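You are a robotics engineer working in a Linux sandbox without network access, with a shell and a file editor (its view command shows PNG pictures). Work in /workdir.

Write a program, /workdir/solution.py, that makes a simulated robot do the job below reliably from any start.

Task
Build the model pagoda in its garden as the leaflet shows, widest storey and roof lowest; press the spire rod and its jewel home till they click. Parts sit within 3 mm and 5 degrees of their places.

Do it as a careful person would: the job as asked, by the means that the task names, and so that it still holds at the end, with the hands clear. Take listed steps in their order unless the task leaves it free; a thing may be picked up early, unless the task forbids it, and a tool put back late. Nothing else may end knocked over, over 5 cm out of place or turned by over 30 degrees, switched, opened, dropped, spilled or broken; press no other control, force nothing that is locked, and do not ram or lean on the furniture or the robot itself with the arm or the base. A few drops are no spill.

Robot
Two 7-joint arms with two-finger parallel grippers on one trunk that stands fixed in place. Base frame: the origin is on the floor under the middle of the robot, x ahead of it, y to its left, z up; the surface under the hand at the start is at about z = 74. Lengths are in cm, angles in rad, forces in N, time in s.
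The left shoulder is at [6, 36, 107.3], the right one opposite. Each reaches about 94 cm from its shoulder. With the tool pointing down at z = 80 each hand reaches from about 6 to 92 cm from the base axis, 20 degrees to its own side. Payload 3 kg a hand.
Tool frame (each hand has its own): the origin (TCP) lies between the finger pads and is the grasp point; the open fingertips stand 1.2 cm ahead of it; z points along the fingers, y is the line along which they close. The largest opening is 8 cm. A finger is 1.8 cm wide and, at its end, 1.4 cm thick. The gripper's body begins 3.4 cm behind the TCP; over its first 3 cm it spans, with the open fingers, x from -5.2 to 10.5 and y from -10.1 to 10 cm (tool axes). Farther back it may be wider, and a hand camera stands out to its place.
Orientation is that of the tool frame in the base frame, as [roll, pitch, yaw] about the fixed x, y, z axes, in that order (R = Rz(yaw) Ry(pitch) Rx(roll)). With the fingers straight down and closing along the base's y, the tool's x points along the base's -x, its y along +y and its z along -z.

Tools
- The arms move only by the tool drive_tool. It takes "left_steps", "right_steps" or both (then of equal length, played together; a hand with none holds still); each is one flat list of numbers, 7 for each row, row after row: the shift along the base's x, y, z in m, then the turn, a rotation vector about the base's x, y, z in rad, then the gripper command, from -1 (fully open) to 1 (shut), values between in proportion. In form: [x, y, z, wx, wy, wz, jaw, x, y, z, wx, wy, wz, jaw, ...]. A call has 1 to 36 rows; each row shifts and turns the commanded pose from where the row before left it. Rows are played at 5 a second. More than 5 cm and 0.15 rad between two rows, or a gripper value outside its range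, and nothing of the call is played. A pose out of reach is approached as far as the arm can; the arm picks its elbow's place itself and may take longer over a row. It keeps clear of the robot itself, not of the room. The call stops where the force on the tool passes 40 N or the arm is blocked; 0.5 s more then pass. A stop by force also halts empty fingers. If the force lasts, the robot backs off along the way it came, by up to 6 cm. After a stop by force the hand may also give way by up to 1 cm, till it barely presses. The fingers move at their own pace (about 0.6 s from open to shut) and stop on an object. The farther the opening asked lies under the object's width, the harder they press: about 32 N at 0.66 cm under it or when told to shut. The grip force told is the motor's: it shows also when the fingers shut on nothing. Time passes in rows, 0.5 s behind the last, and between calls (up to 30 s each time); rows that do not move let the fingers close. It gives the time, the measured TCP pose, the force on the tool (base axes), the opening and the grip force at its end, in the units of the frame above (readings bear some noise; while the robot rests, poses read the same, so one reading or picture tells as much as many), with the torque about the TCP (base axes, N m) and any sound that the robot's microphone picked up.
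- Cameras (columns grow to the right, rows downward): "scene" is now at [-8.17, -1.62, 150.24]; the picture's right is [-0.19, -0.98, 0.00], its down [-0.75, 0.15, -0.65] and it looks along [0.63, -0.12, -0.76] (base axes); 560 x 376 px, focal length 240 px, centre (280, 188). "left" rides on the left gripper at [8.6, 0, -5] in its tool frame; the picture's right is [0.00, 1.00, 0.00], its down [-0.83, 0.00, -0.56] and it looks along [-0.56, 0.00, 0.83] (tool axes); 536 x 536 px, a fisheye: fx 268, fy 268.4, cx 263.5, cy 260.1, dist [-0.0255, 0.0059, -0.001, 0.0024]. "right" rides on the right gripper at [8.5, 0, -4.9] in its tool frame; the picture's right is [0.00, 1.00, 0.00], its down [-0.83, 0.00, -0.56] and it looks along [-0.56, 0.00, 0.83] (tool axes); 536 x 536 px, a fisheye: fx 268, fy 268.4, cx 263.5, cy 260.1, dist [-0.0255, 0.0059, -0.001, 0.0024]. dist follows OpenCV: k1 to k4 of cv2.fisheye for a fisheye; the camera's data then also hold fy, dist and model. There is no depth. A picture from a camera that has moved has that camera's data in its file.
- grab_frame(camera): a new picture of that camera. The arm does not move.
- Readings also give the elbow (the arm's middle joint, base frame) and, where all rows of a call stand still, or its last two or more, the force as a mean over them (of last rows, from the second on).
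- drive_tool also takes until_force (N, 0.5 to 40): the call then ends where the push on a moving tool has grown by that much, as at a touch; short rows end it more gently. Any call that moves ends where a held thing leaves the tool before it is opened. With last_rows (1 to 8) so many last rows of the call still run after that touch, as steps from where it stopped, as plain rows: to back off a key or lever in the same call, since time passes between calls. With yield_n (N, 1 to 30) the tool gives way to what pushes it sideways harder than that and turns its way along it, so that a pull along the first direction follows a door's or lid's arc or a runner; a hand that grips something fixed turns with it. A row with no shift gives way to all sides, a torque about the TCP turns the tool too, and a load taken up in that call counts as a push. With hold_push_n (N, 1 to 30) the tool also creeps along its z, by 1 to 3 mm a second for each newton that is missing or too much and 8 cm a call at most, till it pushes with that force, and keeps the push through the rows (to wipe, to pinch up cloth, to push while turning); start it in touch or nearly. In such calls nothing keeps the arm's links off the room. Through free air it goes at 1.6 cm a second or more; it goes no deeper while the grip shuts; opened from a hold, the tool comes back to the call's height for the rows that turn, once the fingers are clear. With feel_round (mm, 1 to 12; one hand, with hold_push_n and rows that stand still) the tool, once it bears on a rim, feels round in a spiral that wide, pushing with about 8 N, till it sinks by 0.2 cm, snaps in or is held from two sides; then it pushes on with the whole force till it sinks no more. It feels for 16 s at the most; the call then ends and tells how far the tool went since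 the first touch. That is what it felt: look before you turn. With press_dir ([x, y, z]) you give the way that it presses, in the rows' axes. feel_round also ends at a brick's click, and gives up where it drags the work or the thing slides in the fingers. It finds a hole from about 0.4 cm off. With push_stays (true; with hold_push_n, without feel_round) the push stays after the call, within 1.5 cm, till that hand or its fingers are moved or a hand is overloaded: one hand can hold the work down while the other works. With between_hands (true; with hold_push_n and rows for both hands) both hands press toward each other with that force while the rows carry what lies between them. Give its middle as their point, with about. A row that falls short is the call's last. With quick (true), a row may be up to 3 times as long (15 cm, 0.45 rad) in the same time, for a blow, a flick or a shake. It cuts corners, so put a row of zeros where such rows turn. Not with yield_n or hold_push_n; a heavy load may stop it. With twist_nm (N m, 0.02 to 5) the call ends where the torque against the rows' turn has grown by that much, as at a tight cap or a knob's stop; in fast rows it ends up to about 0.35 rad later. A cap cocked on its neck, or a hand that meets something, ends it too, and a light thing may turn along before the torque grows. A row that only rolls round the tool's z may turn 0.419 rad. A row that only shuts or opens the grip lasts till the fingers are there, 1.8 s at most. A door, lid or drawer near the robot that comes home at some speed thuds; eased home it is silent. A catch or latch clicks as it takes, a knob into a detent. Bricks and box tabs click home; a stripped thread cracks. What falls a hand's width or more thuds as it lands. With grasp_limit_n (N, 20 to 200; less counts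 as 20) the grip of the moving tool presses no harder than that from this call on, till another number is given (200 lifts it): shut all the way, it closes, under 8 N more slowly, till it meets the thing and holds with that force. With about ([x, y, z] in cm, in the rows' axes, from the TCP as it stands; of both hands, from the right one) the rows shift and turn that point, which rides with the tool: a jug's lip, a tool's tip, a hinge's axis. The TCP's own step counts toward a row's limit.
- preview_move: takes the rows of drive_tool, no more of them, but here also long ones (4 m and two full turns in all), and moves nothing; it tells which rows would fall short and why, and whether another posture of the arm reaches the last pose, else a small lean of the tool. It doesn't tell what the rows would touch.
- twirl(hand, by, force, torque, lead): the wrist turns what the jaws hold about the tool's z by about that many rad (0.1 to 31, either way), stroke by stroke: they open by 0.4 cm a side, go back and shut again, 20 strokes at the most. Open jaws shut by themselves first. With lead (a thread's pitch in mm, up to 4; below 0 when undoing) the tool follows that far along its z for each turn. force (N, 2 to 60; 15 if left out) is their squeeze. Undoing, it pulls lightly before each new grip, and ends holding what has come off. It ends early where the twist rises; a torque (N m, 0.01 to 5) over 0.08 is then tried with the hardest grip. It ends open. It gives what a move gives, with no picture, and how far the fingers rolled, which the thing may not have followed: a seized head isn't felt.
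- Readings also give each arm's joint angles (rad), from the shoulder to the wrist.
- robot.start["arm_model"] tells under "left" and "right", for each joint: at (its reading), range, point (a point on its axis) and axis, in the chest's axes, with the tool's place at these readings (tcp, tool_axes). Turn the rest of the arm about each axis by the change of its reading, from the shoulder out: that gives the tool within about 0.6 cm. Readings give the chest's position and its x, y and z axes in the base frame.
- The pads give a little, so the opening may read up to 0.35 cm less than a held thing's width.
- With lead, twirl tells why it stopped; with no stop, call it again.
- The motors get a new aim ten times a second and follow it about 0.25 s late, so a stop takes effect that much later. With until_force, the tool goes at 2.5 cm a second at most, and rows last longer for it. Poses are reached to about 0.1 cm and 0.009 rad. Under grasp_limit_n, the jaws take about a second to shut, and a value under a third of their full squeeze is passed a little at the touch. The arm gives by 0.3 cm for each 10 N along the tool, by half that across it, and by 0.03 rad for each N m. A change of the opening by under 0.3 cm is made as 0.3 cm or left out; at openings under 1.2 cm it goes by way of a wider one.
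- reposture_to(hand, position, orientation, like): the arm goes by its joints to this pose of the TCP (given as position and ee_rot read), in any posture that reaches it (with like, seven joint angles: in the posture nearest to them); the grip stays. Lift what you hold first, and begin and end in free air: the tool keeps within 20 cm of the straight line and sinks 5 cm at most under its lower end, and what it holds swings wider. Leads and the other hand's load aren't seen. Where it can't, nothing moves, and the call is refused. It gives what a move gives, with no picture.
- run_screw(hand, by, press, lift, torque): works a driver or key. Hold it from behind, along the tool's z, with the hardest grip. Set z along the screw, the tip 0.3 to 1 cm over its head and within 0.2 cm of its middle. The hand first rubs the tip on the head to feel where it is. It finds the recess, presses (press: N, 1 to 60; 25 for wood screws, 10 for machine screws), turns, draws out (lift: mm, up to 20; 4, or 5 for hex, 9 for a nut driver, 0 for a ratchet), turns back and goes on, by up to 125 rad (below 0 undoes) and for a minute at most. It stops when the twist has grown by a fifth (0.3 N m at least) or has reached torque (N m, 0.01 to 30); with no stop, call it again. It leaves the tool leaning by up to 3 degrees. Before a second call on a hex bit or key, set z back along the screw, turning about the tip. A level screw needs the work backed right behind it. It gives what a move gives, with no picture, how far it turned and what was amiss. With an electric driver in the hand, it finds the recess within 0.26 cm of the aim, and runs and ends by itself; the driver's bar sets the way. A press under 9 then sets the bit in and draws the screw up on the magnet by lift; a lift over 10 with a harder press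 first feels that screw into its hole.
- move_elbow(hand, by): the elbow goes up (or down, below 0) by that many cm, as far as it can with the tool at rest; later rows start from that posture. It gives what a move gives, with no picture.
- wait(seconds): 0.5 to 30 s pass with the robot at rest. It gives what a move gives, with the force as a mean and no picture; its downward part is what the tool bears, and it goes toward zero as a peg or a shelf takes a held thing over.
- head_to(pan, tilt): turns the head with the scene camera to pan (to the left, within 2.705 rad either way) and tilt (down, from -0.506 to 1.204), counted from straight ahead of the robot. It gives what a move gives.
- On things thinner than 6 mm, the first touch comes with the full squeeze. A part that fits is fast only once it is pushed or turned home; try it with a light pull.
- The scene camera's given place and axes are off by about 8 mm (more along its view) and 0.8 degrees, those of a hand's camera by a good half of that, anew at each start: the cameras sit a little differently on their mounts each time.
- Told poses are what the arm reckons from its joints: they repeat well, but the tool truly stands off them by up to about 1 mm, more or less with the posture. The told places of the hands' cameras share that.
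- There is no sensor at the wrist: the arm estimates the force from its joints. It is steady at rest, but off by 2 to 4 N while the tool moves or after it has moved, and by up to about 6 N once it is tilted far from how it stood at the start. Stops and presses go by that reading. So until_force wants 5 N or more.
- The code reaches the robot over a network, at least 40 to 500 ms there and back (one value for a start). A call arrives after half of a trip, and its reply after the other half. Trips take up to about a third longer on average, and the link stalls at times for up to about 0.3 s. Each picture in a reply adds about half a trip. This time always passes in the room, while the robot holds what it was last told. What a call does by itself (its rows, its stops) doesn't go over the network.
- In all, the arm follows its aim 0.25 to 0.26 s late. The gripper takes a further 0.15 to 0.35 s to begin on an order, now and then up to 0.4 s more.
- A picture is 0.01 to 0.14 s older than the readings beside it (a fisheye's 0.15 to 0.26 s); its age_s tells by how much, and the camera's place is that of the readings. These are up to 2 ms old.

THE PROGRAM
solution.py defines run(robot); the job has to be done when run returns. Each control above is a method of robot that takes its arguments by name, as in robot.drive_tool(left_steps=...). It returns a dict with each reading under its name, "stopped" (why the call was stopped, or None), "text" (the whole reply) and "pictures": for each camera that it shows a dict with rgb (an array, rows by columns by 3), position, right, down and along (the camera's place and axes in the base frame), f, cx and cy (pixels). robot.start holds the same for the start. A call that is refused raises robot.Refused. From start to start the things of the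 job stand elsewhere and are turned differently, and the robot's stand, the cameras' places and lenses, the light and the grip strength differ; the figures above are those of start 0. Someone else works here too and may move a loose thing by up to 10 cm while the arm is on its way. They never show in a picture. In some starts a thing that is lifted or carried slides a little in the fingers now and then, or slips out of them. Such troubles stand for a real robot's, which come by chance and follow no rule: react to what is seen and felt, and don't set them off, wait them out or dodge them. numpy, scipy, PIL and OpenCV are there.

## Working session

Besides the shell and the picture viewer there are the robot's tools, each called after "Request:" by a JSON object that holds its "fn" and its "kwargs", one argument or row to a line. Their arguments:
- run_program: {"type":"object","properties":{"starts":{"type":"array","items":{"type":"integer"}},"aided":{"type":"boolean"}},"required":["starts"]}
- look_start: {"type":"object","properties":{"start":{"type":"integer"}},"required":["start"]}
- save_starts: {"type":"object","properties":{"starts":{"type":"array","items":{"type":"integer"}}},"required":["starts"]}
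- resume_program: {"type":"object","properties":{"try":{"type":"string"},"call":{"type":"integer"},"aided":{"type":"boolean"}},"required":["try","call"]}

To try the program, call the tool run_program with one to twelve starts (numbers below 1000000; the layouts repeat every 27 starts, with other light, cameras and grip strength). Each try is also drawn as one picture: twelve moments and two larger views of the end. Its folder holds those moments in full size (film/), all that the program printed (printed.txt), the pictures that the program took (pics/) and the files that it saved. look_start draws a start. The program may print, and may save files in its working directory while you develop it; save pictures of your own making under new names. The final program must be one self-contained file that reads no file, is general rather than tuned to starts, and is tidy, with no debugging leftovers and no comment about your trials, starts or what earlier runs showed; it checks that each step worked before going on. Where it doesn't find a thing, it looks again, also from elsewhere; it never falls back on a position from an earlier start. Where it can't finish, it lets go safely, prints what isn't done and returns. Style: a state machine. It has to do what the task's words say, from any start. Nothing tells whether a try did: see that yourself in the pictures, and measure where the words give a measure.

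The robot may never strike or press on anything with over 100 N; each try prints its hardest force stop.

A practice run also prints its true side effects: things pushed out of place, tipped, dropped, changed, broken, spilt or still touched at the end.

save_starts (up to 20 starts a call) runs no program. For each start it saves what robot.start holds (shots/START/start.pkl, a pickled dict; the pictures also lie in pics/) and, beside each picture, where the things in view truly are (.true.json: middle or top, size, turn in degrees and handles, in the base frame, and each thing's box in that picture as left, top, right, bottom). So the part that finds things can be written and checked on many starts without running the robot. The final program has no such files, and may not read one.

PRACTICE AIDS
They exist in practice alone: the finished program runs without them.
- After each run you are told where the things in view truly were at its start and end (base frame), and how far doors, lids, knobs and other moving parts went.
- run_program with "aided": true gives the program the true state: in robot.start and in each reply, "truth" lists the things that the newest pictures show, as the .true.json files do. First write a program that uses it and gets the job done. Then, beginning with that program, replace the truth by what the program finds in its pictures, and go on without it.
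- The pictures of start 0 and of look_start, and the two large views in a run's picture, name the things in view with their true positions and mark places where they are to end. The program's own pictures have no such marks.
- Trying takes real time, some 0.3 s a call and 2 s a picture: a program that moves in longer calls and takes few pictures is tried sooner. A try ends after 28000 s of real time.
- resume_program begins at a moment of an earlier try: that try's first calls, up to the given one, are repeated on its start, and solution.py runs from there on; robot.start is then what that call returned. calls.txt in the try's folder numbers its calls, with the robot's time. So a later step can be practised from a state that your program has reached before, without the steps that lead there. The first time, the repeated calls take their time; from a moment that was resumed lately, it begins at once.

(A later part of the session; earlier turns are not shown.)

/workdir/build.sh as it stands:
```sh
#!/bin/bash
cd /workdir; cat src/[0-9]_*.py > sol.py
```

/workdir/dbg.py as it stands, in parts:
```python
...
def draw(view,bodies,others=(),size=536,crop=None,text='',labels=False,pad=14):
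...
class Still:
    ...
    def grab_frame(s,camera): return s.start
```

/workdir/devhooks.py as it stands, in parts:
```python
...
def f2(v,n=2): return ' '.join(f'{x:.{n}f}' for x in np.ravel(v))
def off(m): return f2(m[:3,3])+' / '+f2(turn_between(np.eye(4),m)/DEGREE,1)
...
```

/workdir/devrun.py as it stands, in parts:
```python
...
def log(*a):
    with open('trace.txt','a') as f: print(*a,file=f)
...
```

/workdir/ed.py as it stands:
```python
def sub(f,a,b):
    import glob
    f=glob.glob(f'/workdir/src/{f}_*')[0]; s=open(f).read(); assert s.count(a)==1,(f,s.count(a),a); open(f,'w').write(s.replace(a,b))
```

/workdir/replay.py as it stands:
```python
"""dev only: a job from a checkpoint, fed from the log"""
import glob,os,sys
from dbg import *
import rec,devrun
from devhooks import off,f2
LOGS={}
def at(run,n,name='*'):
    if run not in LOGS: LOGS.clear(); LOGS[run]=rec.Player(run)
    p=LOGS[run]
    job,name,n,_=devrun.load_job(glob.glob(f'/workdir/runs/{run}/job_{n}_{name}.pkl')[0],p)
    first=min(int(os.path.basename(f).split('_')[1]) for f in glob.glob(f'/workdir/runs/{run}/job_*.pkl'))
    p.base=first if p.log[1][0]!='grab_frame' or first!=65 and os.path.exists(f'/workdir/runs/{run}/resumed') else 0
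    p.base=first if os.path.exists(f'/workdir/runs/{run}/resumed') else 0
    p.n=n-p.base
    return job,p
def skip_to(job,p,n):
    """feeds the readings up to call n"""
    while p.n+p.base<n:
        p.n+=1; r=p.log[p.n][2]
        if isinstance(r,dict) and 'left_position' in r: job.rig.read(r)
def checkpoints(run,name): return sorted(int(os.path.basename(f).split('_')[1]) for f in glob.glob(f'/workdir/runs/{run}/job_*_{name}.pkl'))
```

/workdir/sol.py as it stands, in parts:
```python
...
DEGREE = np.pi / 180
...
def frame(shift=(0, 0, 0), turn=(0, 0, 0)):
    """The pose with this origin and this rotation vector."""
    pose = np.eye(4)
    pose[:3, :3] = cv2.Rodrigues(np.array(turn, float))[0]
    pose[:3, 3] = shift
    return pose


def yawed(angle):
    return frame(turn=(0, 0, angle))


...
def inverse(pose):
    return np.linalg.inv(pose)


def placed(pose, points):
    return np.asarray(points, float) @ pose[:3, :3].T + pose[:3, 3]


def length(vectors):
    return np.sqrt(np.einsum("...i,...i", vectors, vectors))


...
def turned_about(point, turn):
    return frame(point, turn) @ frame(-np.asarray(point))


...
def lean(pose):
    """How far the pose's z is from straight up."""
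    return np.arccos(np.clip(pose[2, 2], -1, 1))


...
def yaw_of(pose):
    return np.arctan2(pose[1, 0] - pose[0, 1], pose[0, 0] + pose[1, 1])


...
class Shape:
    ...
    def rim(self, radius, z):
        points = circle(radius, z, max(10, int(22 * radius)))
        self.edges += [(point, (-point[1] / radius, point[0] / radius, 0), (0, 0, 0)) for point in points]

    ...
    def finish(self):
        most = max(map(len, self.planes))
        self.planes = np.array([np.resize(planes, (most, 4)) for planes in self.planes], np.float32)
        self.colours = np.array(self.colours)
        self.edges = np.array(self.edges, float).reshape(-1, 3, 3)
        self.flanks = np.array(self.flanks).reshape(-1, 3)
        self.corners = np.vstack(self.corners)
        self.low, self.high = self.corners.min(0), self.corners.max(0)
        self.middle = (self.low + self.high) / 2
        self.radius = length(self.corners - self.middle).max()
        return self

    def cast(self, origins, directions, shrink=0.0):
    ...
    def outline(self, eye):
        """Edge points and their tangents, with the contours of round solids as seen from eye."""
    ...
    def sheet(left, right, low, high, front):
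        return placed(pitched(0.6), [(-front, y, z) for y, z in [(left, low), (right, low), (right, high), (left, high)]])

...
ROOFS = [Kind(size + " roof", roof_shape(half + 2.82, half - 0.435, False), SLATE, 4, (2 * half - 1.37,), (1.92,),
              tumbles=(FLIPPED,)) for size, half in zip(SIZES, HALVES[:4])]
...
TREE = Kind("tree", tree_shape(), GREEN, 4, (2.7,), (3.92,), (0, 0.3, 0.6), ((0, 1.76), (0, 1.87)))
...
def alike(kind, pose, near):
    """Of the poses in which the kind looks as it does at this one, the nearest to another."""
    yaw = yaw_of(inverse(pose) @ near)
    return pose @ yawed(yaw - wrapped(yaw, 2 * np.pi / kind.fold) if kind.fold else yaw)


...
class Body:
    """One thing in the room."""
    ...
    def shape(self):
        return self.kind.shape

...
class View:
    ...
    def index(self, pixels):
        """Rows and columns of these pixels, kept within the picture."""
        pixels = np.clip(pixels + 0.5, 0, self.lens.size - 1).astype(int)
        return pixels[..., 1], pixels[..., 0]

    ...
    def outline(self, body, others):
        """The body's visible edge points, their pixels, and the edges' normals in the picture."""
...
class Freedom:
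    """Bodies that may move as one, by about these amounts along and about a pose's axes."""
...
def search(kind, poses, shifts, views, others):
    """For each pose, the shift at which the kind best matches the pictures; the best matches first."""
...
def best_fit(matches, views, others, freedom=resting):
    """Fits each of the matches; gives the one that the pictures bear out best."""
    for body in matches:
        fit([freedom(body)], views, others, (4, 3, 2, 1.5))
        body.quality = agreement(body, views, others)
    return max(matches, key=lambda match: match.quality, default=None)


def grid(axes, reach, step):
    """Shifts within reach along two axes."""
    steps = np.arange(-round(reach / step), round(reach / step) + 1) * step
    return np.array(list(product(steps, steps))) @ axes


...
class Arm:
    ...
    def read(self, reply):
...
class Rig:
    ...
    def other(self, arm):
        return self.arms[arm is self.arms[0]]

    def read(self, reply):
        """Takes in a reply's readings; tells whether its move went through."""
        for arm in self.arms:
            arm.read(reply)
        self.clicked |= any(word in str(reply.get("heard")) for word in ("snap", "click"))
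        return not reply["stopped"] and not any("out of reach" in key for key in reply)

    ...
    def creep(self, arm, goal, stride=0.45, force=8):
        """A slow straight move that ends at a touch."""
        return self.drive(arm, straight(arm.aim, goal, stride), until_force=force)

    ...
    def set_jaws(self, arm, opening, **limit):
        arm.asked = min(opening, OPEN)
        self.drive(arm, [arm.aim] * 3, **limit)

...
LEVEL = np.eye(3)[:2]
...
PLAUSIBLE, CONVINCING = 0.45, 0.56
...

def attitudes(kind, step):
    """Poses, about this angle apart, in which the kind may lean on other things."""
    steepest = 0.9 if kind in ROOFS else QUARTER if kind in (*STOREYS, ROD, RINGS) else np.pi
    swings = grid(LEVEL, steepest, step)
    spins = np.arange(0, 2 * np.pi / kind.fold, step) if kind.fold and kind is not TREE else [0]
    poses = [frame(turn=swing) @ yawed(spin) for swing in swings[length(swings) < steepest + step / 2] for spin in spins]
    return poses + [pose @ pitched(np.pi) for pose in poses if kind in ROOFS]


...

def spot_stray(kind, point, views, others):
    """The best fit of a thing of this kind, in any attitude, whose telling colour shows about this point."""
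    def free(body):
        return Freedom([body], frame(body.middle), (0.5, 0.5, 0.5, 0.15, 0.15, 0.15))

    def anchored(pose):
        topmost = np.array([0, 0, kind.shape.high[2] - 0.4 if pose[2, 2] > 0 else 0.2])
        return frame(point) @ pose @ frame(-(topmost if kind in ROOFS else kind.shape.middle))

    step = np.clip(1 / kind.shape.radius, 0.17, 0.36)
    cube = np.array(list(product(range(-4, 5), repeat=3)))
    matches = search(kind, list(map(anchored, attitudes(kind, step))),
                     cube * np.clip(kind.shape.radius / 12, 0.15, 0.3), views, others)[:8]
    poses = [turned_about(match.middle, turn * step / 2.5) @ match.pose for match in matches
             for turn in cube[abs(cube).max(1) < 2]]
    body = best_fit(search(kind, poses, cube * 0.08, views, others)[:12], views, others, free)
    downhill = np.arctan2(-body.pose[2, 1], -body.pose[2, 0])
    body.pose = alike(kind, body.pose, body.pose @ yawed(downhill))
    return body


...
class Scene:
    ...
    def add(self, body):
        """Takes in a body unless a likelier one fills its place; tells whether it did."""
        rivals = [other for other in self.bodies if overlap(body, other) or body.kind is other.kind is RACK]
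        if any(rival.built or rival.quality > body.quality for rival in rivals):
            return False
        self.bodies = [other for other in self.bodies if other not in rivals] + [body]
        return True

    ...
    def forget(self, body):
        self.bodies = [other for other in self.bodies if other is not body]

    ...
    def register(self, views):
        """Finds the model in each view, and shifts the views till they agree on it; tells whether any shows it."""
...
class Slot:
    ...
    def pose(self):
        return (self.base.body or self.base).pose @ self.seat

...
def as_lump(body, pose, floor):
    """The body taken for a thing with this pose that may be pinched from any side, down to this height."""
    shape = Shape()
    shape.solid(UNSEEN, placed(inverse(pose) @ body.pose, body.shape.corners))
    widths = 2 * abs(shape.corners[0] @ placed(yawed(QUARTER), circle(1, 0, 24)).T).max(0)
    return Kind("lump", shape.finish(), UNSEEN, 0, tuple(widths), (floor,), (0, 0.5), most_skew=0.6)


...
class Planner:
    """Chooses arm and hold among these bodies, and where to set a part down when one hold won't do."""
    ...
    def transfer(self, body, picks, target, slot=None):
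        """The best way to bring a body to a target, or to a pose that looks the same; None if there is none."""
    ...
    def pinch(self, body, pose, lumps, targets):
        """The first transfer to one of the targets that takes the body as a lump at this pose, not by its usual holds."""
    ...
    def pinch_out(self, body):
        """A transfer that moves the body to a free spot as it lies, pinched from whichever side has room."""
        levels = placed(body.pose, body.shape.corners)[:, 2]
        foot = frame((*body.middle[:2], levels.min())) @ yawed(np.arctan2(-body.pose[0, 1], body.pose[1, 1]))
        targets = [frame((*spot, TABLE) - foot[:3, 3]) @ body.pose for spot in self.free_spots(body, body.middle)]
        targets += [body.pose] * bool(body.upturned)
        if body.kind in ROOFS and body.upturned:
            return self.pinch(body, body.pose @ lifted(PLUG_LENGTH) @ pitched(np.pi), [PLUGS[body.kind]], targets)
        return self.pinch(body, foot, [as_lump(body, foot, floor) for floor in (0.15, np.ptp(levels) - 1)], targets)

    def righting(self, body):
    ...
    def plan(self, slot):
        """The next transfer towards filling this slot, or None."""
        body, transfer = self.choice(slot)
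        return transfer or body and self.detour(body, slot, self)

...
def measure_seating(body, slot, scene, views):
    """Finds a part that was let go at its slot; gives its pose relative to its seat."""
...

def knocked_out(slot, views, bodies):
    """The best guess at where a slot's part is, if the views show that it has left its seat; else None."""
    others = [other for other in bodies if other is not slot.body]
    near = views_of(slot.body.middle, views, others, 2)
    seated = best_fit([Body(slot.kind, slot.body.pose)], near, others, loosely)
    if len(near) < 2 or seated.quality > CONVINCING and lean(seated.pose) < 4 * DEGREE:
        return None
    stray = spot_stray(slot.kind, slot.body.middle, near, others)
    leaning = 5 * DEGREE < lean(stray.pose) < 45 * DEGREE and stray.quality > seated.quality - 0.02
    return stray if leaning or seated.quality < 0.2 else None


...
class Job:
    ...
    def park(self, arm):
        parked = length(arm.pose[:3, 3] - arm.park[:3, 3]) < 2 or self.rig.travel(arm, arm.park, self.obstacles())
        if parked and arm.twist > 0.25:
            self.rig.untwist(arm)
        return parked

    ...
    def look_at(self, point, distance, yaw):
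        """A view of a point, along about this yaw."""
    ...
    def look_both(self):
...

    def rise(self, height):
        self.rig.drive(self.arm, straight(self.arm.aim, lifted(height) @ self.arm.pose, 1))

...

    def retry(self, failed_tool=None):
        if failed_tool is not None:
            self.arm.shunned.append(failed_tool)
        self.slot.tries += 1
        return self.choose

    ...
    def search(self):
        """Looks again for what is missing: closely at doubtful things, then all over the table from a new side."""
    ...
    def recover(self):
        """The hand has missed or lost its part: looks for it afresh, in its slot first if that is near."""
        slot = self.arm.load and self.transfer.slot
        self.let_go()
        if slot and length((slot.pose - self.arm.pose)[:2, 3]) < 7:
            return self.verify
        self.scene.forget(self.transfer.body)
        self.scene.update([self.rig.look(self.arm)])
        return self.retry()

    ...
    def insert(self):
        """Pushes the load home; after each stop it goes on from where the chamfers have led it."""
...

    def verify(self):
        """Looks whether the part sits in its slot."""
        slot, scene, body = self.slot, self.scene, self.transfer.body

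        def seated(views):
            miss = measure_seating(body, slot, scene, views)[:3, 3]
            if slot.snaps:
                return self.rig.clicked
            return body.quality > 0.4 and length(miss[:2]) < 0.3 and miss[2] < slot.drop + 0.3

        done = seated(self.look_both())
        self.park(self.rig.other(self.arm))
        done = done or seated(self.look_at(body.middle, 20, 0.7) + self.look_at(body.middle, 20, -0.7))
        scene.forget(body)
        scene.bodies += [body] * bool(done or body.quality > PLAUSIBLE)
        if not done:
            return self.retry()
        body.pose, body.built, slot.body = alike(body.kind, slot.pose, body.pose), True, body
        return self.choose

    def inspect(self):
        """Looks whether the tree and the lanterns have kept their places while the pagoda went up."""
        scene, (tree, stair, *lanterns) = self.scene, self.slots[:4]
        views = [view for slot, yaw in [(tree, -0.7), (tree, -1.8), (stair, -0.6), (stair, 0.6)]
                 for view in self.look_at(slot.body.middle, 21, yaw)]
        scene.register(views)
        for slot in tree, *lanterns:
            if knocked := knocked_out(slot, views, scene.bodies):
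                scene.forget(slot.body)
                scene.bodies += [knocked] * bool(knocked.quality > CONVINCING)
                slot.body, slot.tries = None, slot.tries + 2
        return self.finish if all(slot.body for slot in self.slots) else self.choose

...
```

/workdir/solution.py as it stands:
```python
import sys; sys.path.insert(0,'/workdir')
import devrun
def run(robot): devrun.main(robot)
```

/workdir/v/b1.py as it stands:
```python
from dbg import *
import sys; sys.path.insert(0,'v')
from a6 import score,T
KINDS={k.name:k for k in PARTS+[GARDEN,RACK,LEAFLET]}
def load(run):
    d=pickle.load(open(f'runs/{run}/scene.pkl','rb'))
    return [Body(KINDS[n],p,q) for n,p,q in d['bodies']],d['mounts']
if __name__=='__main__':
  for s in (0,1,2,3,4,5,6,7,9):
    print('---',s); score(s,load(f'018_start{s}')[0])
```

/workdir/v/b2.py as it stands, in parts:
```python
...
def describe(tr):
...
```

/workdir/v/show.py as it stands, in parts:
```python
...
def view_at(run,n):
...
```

View /workdir/v/a.png

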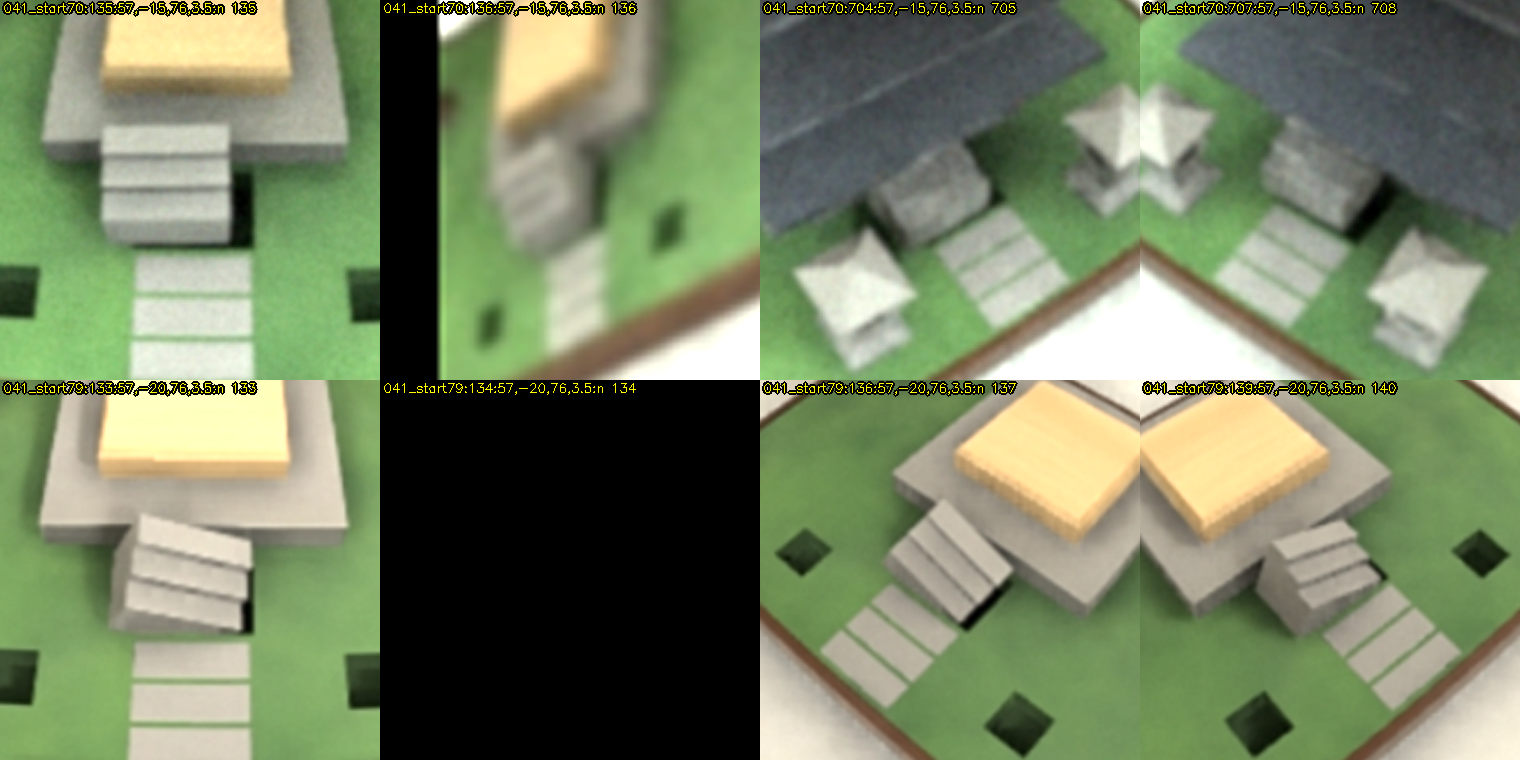

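```bash
cd /workdir && export PYTHONPATH=$PYTHONPATH:. && cat > v/i6.py <<'EOF'
from replay import *
sys.path.insert(0,'v'); from show import view_at
from b2 import describe
ims=[]
for run,ns in ('041_start79',(133,137,140)),('041_start70',(135,136)):
    views=[view_at(run,n)[1] for n in ns]; job,_=view_at(run,ns[0]); sc=job.scene; slot=job.slot; body=job.transfer.body
    for v in views: v.arm=[a for a in job.rig.arms if a.side==v.arm.side][0]
    sc.forget(body); sc.register(views)
    mid=placed(slot.pose,slot.kind.shape.middle); t=time.time()
    s=best_fit([Body(slot.kind,slot.pose)],views,sc.bodies,loosely); print('seated',round(s.quality,2))
    b=spot_stray(slot.kind,mid+(0,0,0.6),views,sc.bodies); print(run,f2(b.middle),round(lean(b.pose)/DEGREE),round(yaw_of(b.pose)/DEGREE),round(b.quality,2),f'{time.time()-t:.0f}s')
    ims+=[draw(v,[b],sc.bodies,380,[b],pad=22) for v in views[:2]]
    sc.bodies.append(b); t=time.time(); tr=Planner(job.rig.arms,sc.bodies).plan(slot); print('  ',tr and describe(tr),f'{time.time()-t:.0f}s')
sheet(ims,'v/a.png',4)
EOF
python3 v/i6.py
```

```text
seated 0.3
041_start79 57.26 -19.61 76.04 147 89 0.74 58s
   None 12s
seated 0.43
041_start70 57.61 -14.29 76.62 143 14 0.83 35s
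   VIA stair l c0.1 w3.1 t0/0 [ 58. -14.]>[ 40. -23.] 9s
```

View /workdir/v/a.png

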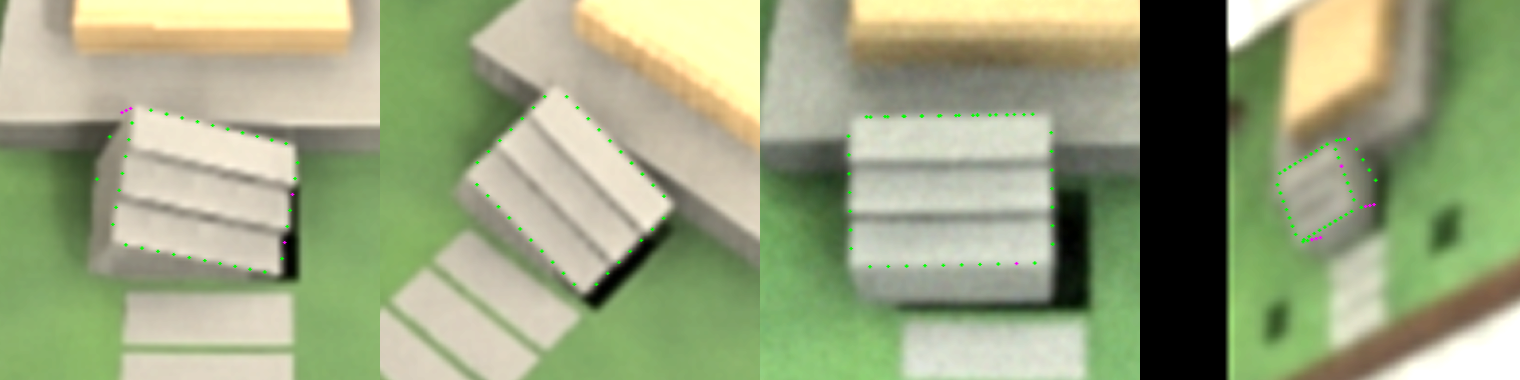

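```bash
cd /workdir && export PYTHONPATH=$PYTHONPATH:. && python3 - <<'EOF'
from ed import sub
sub(5,'''def attitudes(kind, step):
    """Poses, about this angle apart, in which the kind may lean on other things."""
''','''def attitudes(kind):
    """Poses in which the kind may lean on other things."""
    step = kind.shape.turn_step
''')
sub(2,'''        self.radius = length(self.corners - self.middle).max()
''','''        self.radius = length(self.corners - self.middle).max()
        self.turn_step = np.clip(1 / self.radius, 0.17, 0.36)
''')
sub(5,'''def spot_stray(kind, point, views, others):
    """The best fit of a thing of this kind, in any attitude, whose telling colour shows about this point."""
    def free(body):
        return Freedom([body], frame(body.middle), (0.5, 0.5, 0.5, 0.15, 0.15, 0.15))

    def anchored(pose):
        topmost = np.array([0, 0, kind.shape.high[2] - 0.4 if pose[2, 2] > 0 else 0.2])
        return frame(point) @ pose @ frame(-(topmost if kind in ROOFS else kind.shape.middle))

    step = np.clip(1 / kind.shape.radius, 0.17, 0.36)
    cube = np.array(list(product(range(-4, 5), repeat=3)))
    matches = search(kind, list(map(anchored, attitudes(kind, step))),
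                     cube * np.clip(kind.shape.radius / 12, 0.15, 0.3), views, others)[:8]
    poses = [turned_about(match.middle, turn * step / 2.5) @ match.pose for match in matches
             for turn in cube[abs(cube).max(1) < 2]]
    body = best_fit(search(kind, poses, cube * 0.08, views, others)[:12], views, others, free)
    downhill = np.arctan2(-body.pose[2, 1], -body.pose[2, 0])
    body.pose = alike(kind, body.pose, body.pose @ yawed(downhill))
    return body
''','''def free_fit(kind, poses, steps, views, others):
    """The best fit of a thing that rests on nothing known, within so many steps of one of these poses."""
    def free(body):
        return Freedom([body], frame(body.middle), (0.5, 0.5, 0.5, 0.15, 0.15, 0.15))

    def cube(reach):
        return np.array(list(product(range(-reach, reach + 1), repeat=3)))

    matches = search(kind, poses, cube(steps) * np.clip(kind.shape.radius / 12, 0.15, 0.3), views, others)[:8]
    poses = [turned_about(match.middle, turn * kind.shape.turn_step / 2.5) @ match.pose
             for match, turn in product(matches, cube(1))]
    body = best_fit(search(kind, poses, cube(4) * 0.08, views, others)[:12], views, others, free)
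    downhill = np.arctan2(-body.pose[2, 1], -body.pose[2, 0])
    body.pose = alike(kind, body.pose, body.pose @ yawed(downhill))
    return body


def spot_stray(kind, point, views, others):
    """The best fit of a thing of this kind, in any attitude, whose telling colour shows about this point."""
    def anchored(pose):
        topmost = np.array([0, 0, kind.shape.high[2] - 0.4 if pose[2, 2] > 0 else 0.2])
        return frame(point) @ pose @ frame(-(topmost if kind in ROOFS else kind.shape.middle))

    return free_fit(kind, list(map(anchored, attitudes(kind))), 4, views, others)
''')
sub(7,'''def knocked_out(''','''def spot_askew(slot, views, others):
    """The best fit of a part that sits askew in its slot or on the rim."""
    kind, step = slot.kind, slot.kind.shape.turn_step / 1.5
    spins = (-step, 0, step) if kind.fold and kind is not TREE else (0,)
    poses = [slot.pose @ frame((0, 0, min(slot.depth, 1)), swing) @ yawed(spin)
             for swing, spin in product(grid(LEVEL, 2 * step, step), spins)]
    return free_fit(kind, poses, 6, views, others)


def knocked_out(''')
EOF
./build.sh; sed -i 's/b=spot_stray(slot.kind,mid+(0,0,0.6),views,sc.bodies)/b=spot_askew(slot,views,sc.bodies)/' v/i6.py; python3 v/i6.py
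```

```text
seated 0.3
041_start79 56.95 -19.70 76.11 24 0 0.87 4s
   None 13s
seated 0.43
041_start70 57.13 -14.38 76.69 5 -1 0.74 3s
   stair r c1.3 w3.0 t5/7 [ 57. -14.] 1s
```

View /workdir/v/a.png

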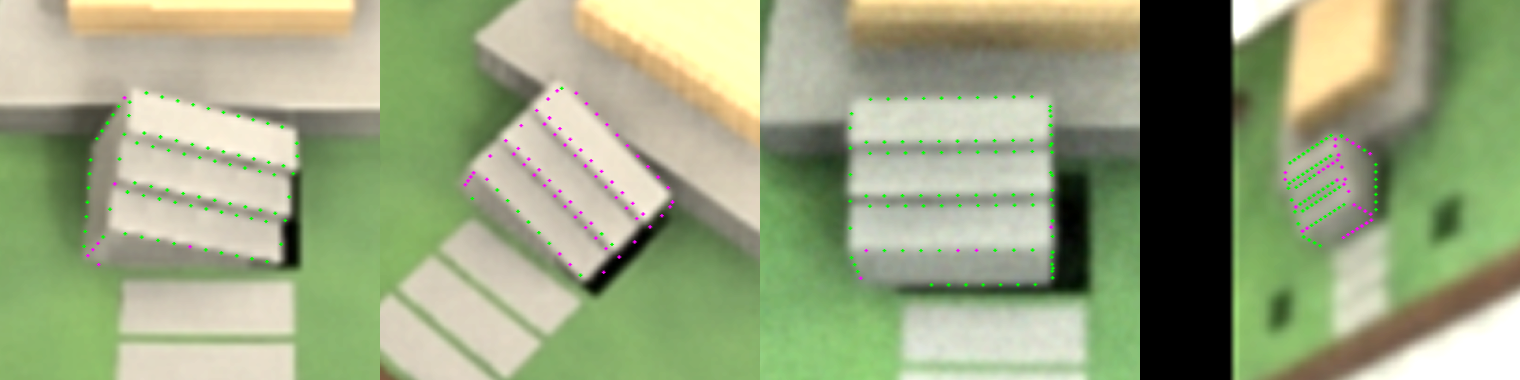

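```bash
cd /workdir && export PYTHONPATH=$PYTHONPATH:. && python3 - <<'EOF'
from ed import sub
s=open('src/8_states.py').read()
a=s.index('    def verify(self):'); b=s.index('    def inspect(self):')
s=s[:a]+'''    def verify(self):
        """Looks whether the part sits in its slot."""
        done = self.seated(self.look_both(), 0.4)
        self.park(self.rig.other(self.arm))
        return self.tick_off if done or self.seated(self.look_round((0.7, -0.7)), 0.4) else self.locate

    def locate(self):
        """Finds how a part lies that has dropped or stuck at its slot, if it is there."""
        scene, body = self.scene, self.transfer.body
        scene.forget(body)
        views = self.look_round((0, 0.9, -0.9))
        scene.register(views)
        body.pose = spot_askew(self.slot, views, scene.bodies).pose
        done = self.seated(views, CONVINCING)
        scene.bodies += [body] * bool(done or body.quality > PLAUSIBLE)
        return self.tick_off if done else self.retry()

    def tick_off(self):
        """Counts the part as built."""
        slot, body = self.slot, self.transfer.body
        body.pose, body.built, slot.body = alike(body.kind, slot.pose, body.pose), True, body
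        return self.choose

'''+s[b:]
open('src/8_states.py','w').write(s)
sub(8,'''    def retry(self''','''    def seated(self, views, least_quality):
        """Measures the part that was let go; tells whether it is home."""
        slot, body = self.slot, self.transfer.body
        miss = measure_seating(body, slot, self.scene, views)[:3, 3]
        if slot.snaps:
            return self.rig.clicked
        return body.quality > least_quality and length(miss[:2]) < 0.3 and miss[2] < slot.drop + 0.3

    def retry(self''')
sub(8,'''    def rise(self''','''    def look_round(self, yaws):
        """Views of the slot along about these yaws."""
        middle = placed(self.slot.pose, self.slot.kind.shape.middle)
        return [view for yaw in yaws for view in self.look_at(middle, 20, yaw)]

    def rise(self''')
sub(8,'''< 7:
            return self.verify''','''< 7:
            return self.locate''')
sub(8,"looks for it afresh, in its slot first","looks for it afresh, at its slot first")
sub(6,'''        return self.pinch(body, foot, [as_lump(body, foot, floor) for floor in (0.15, np.ptp(levels) - 1)], targets)
''','''        lumps = (as_lump(body, foot, floor) for floor in np.linspace(0.15, np.ptp(levels) - 1, 5))
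        return self.pinch(body, foot, lumps, targets)
''')
EOF
./build.sh; python3 v/i6.py; grep -n "def measure_seating" -A12 sol.py; grep -n "def let_go" -A8 sol.py
```

```text
seated 0.3
041_start79 56.95 -19.70 76.11 24 0 0.87 4s
   VIA stair r c1.3 w3.5 t7/7 [ 57. -20.]>[50.  2.] 19s
seated 0.43
041_start70 57.13 -14.38 76.69 5 -1 0.74 2s
   stair r c1.3 w3.0 t5/7 [ 57. -14.] 1s
1890:def measure_seating(body, slot, scene, views):
1891-    """Finds a part that was let go at its slot; gives its pose relative to its seat."""
1892-    others = [other for other in scene.bodies if other is not body]
1893-    scene.register(views)
1894-    matches = [Body(body.kind, alike(body.kind, slot.pose, body.pose)), Body(body.kind, body.pose)]
1895-    match = best_fit(matches, views, others, loosely)
1896-    body.pose = match.pose
1897-    fit([loosely(body), *scene.play(), scene.model()], views, others, (4, 3, 2, 1.5))
1898-    body.quality = agreement(body, views, others)
1899-    return inverse(alike(body.kind, slot.pose, body.pose)) @ body.pose
1900-
1901-
1902-def spot_askew(slot, views, others):
2011:    def let_go(self):
2012-        """Opens the fingers and draws the hand up."""
2013-        arm = self.arm
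2014-        if arm.load:
2015-            arm.load.held, arm.load = False, None
2016-        self.rig.set_jaws(arm, self.transfer.width + SPARE_OPENING)
2017-        self.rise(HOVER)
2018-
2019-    def has_room(self, tool):
```

```bash
cd /workdir && export PYTHONPATH=$PYTHONPATH:. && cat > v/i7.py <<'EOF'
"""phantoms: askew fits at slots that are still empty, in the views of a verify"""
from replay import *
sys.path.insert(0,'v'); from show import view_at
for run in sys.argv[1:]:
  out=[]
  for n in checkpoints(run,'verify')[:-1]:
    job,p=at(run,n,'verify'); views=job.look_both(); sc=job.scene; job.seated(views,0.4); job.tick_off()
    slot=[s for s in job.slots if not s.body][0]; t=time.time()
    others=[b for b in sc.bodies]
    b=spot_askew(slot,views,others); q=b.quality
    m=measure_seating(b,slot,sc,views)
    out.append(f'{slot.kind.name} {q:.2f}/{b.quality:.2f} z{m[2,3]:.1f} {time.time()-t:.0f}s')
  print(run,'; '.join(out))
EOF
python3 v/i7.py 041_start71 & python3 v/i7.py 041_start74; wait
```

```text
041_start74 stair 0.38/0.38 z1.3 3s; lantern 0.30/0.30 z2.5 3s; lantern 0.29/0.29 z2.2 5s; widest storey 0.15/0.15 z-0.8 4s; widest roof 0.20/0.20 z-1.0 5s; wide storey 0.19/0.17 z-0.2 5s; wide roof 0.25/0.27 z-1.5 6s; middling storey 0.20/0.19 z-1.2 6s; middling roof 0.33/0.33 z-1.4 6s; narrow storey 0.16/0.17 z-1.0 6s; narrow roof 0.32/0.32 z-1.5 6s; narrowest storey 0.17/0.17 z-0.9 6s; narrowest roof 0.29/0.30 z-1.4 6s; rod 0.23/0.23 z-1.0 5s; dome 0.54/0.52 z-0.3 6s; ring stack 0.19/0.16 z-0.2 7s; jewel 0.67/0.66 z-0.3 6s
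041_start71 stair 0.48/0.46 z2.1 3s; lantern 0.33/0.33 z2.9 3s; lantern 0.30/0.29 z-1.0 4s; widest storey 0.16/0.16 z-0.9 4s; widest roof 0.22/0.21 z-1.4 5s; wide storey 0.18/0.17 z0.1 5s; wide roof 0.34/0.28 z0.1 5s; middling storey 0.19/0.20 z-1.2 6s; middling roof 0.30/0.32 z-0.5 6s; narrow storey 0.13/0.12 z-0.5 7s; narrow roof 0.20/0.17 z-1.2 6s; narrowest storey 0.16/0.17 z-1.0 6s; narrowest roof 0.30/0.30 z-1.1 6s; rod 0.18/0.17 z-1.2 5s; dome 0.55/0.48 z-0.5 6s; ring stack 0.24/0.22 z-0.1 7s; jewel 0.68/0.66 z-0.2 6s
```

```bash
cd /workdir && export PYTHONPATH=$PYTHONPATH:. && cat > v/i8.py <<'EOF'
from replay import *
ims=[]
for run in '041_start71','041_start74':
  cps=checkpoints(run,'verify')
  for n in cps[-2],cps[-4]:
    job,p=at(run,n,'verify'); views=job.look_both(); sc=job.scene; job.seated(views,0.4); job.tick_off()
    slot=[s for s in job.slots if not s.body][0]; others=[b for b in sc.bodies]
    b=spot_askew(slot,views,others); s=best_fit([Body(slot.kind,slot.pose)],views,others,loosely)
    print(slot.kind.name,round(b.quality,2),off(inverse(slot.pose)@b.pose),[(len(v.outline(b,others)[0]),len(v.outline(b,[])[0])) for v in views],'seated',round(s.quality,2),off(inverse(slot.pose)@s.pose))
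    ims+=[draw(v,[b],others,300,[b],pad=22) for v in views]
sheet(ims,'v/a.png',4)
EOF
python3 v/i8.py
```

```text
jewel 0.68 0.26 -0.10 -0.19 / 23.8 33.0 -68.7 [(8, 8), (23, 31)] seated 0.14 0.01 0.06 -0.06 / -0.1 0.1 -0.0
dome 0.55 0.09 -0.26 -0.44 / -32.3 16.7 121.9 [(12, 22), (19, 26)] seated 0.39 -0.07 -0.03 -0.06 / -0.0 0.1 -0.0
jewel 0.67 0.08 0.43 -0.26 / -12.1 14.0 82.7 [(10, 10), (15, 23)] seated 0.12 0.00 -0.02 0.13 / 0.1 -0.1 0.0
dome 0.54 -0.14 0.02 -0.26 / 2.0 14.6 -15.7 [(14, 30), (13, 31)] seated 0.43 0.00 0.01 -0.07 / 0.1 0.2 -0.0
```

View /workdir/v/a.png

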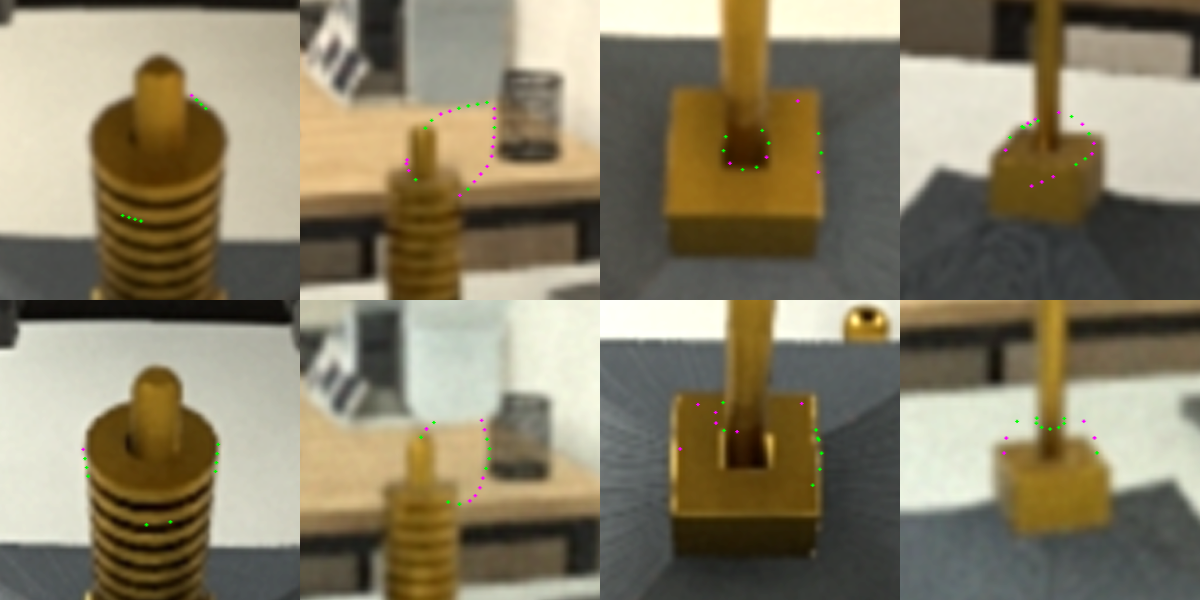

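```bash
cd /workdir && export PYTHONPATH=$PYTHONPATH:. && python3 - <<'EOF'
from ed import sub
sub(8,'''        scene.register(views)
        body.pose = spot_askew(self.slot, views, scene.bodies).pose
''','''        if body.kind.fold:
            scene.register(views)
            body.pose = spot_askew(self.slot, views, scene.bodies).pose
''')
sub(7,'"""The best fit of a part that sits askew in its slot or on the rim."""','"""The best fit of a part with a square foot that sits askew in its slot or on the rim."""')
sub(7,"spins = (-step, 0, step) if kind.fold and kind is not TREE else (0,)","spins = (0,) if kind is TREE else (-step, 0, step)")
EOF
./build.sh; cat stress.py
```

```text
"""dev only: lets go of parts at random places, to test the recovery"""
import devrun,sol,os,re
from sol import *
from devhooks import f2
from devrun import log
def main(robot,chance,last=17,**kw):
    rng=np.random.default_rng(int(abs(robot.start['left_position'][0])*1000)+kw.pop('seed',0)); seen=set(); flag=[]; since=[None,0]
    orig=Rig.drive
    def drive(rig,arm,poses,**guard):
        if not(flag and arm.load and len(poses)>8): return orig(rig,arm,poses,**guard)
        flag.clear(); k=int(rng.uniform(0.1,0.75)*len(poses))+1; asked=arm.asked
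        head=poses[:max(k-24,0)]
        if head: orig(rig,arm,head)
        a,b=poses[len(head):k],poses[k:k+4]
        rows=rows_for(arm.aim,a,asked)+rows_for(a[-1],b,min(arm.width+2,8))
        r=rig.robot.drive_tool(**{arm.side+'_steps':rows}); rig.read(r); arm.aim=arm.pose
        rig.set_jaws(arm,asked); rig.robot.wait(seconds=1)
        t=(rig.robot.grab_frame(camera='scene').get('truth') or [])+(rig.robot.grab_frame(camera=arm.side).get('truth') or [])
        word=arm.load.kind.name.split(); near={(*x['centre'],x['tilt']) for x in t if all(w in x['name'].split() for w in word)}
        log(f'   DROP {arm.load.kind.name} {k}/{len(poses)} from {f2((b[1]@arm.grip)[:3,3],0)} truth {near}'.replace(', ',' '))
        since[1]=rig.robot.n
        return False
    Rig.drive=drive
    def hook(job,name):
        if name=='carry' and job.transfer.slot and (i:=job.slots.index(job.slot)) not in seen:
            seen.add(i)
            if rng.random()<chance(i): flag.append(1); since[0]=job.slot
        elif name!='carry': flag.clear()
    def stop(job,name):
        if name!='choose': return False
        if job.slots[last].body: return True
        if since[0] and not since[0].body and job.rig.robot.n-since[1]>260 or job.slot and job.slot.tries>=6: log('GAVE UP'); return True
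    devrun.main(robot,hook=hook,stop=stop,**kw)
def number(): return int(re.search(r'start(\d+)',os.getcwd()).group(1))
```

```bash
cd /workdir && cat > drop_test.py <<'EOF'
"""dev only: lets go of parts just over their slots, to test the recovery"""
import devrun,sol
from sol import *
from devhooks import f2
from devrun import log
def main(robot,chance,**kw):
    rng=np.random.default_rng(int(abs(robot.start['left_position'][0])*1000)); seen=set()
    def hook(job,name):
        if name=='watch' and (i:=job.slots.index(job.slot)) not in seen:
            seen.add(i)
            if rng.random()<chance(i):
                arm=job.arm; a=rng.uniform(0,6.3); r=rng.uniform(0.1,0.6); d=(r*np.cos(a),r*np.sin(a),rng.uniform(0,1.5))
                job.rig.creep(arm,frame(d)@arm.pose); job.rig.set_jaws(arm,arm.width+1.5); job.rig.set_jaws(arm,0)
                t=job.rig.robot.grab_frame(camera=arm.side).get('truth') or []
                near={(*x['centre'],x['tilt']) for x in t if all(w in x['name'].split() for w in arm.load.kind.name.split())}
                log(f'   DROP {arm.load.kind.name} by {f2(d,1)} seat {f2(placed(job.slot.pose,job.slot.kind.shape.middle),1)} truth {near}'.replace(', ',' '))
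                return job.recover
    def stop(job,name):
        if name=='choose' and job.slot and not job.slot.body and job.slot.tries>=6: log('GAVE UP'); return True
    devrun.main(robot,hook=hook,stop=stop,**kw)
EOF
python3 - <<'EOF'
s=open('/workdir/devhooks.py').read()
s+='''    def askew(slot,views,others,orig=sol.spot_askew):
        b=orig(slot,views,others); log(f'   ASKEW@{robot.n} {slot.kind.name} {f2(b.middle,1)} {lean(b.pose)/DEGREE:.0f}d q{b.quality:.2f}')
        dbg.sheet([dbg.draw(v,[b],others,380,[b],f'{robot.n} askew',pad=22) for v in views[:2]],f'k_{robot.n}.png',2); return b
    sol.spot_askew=askew
'''
open('/workdir/devhooks.py','w').write(s)
EOF
printf "import sys; sys.path.insert(0,'/workdir')\nimport drop_test\ndef run(robot): drop_test.main(robot,lambda i: 1 if i==1 else 0.6 if i<4 else 0.4)\n" > solution.py
```

```text
(no output)
```

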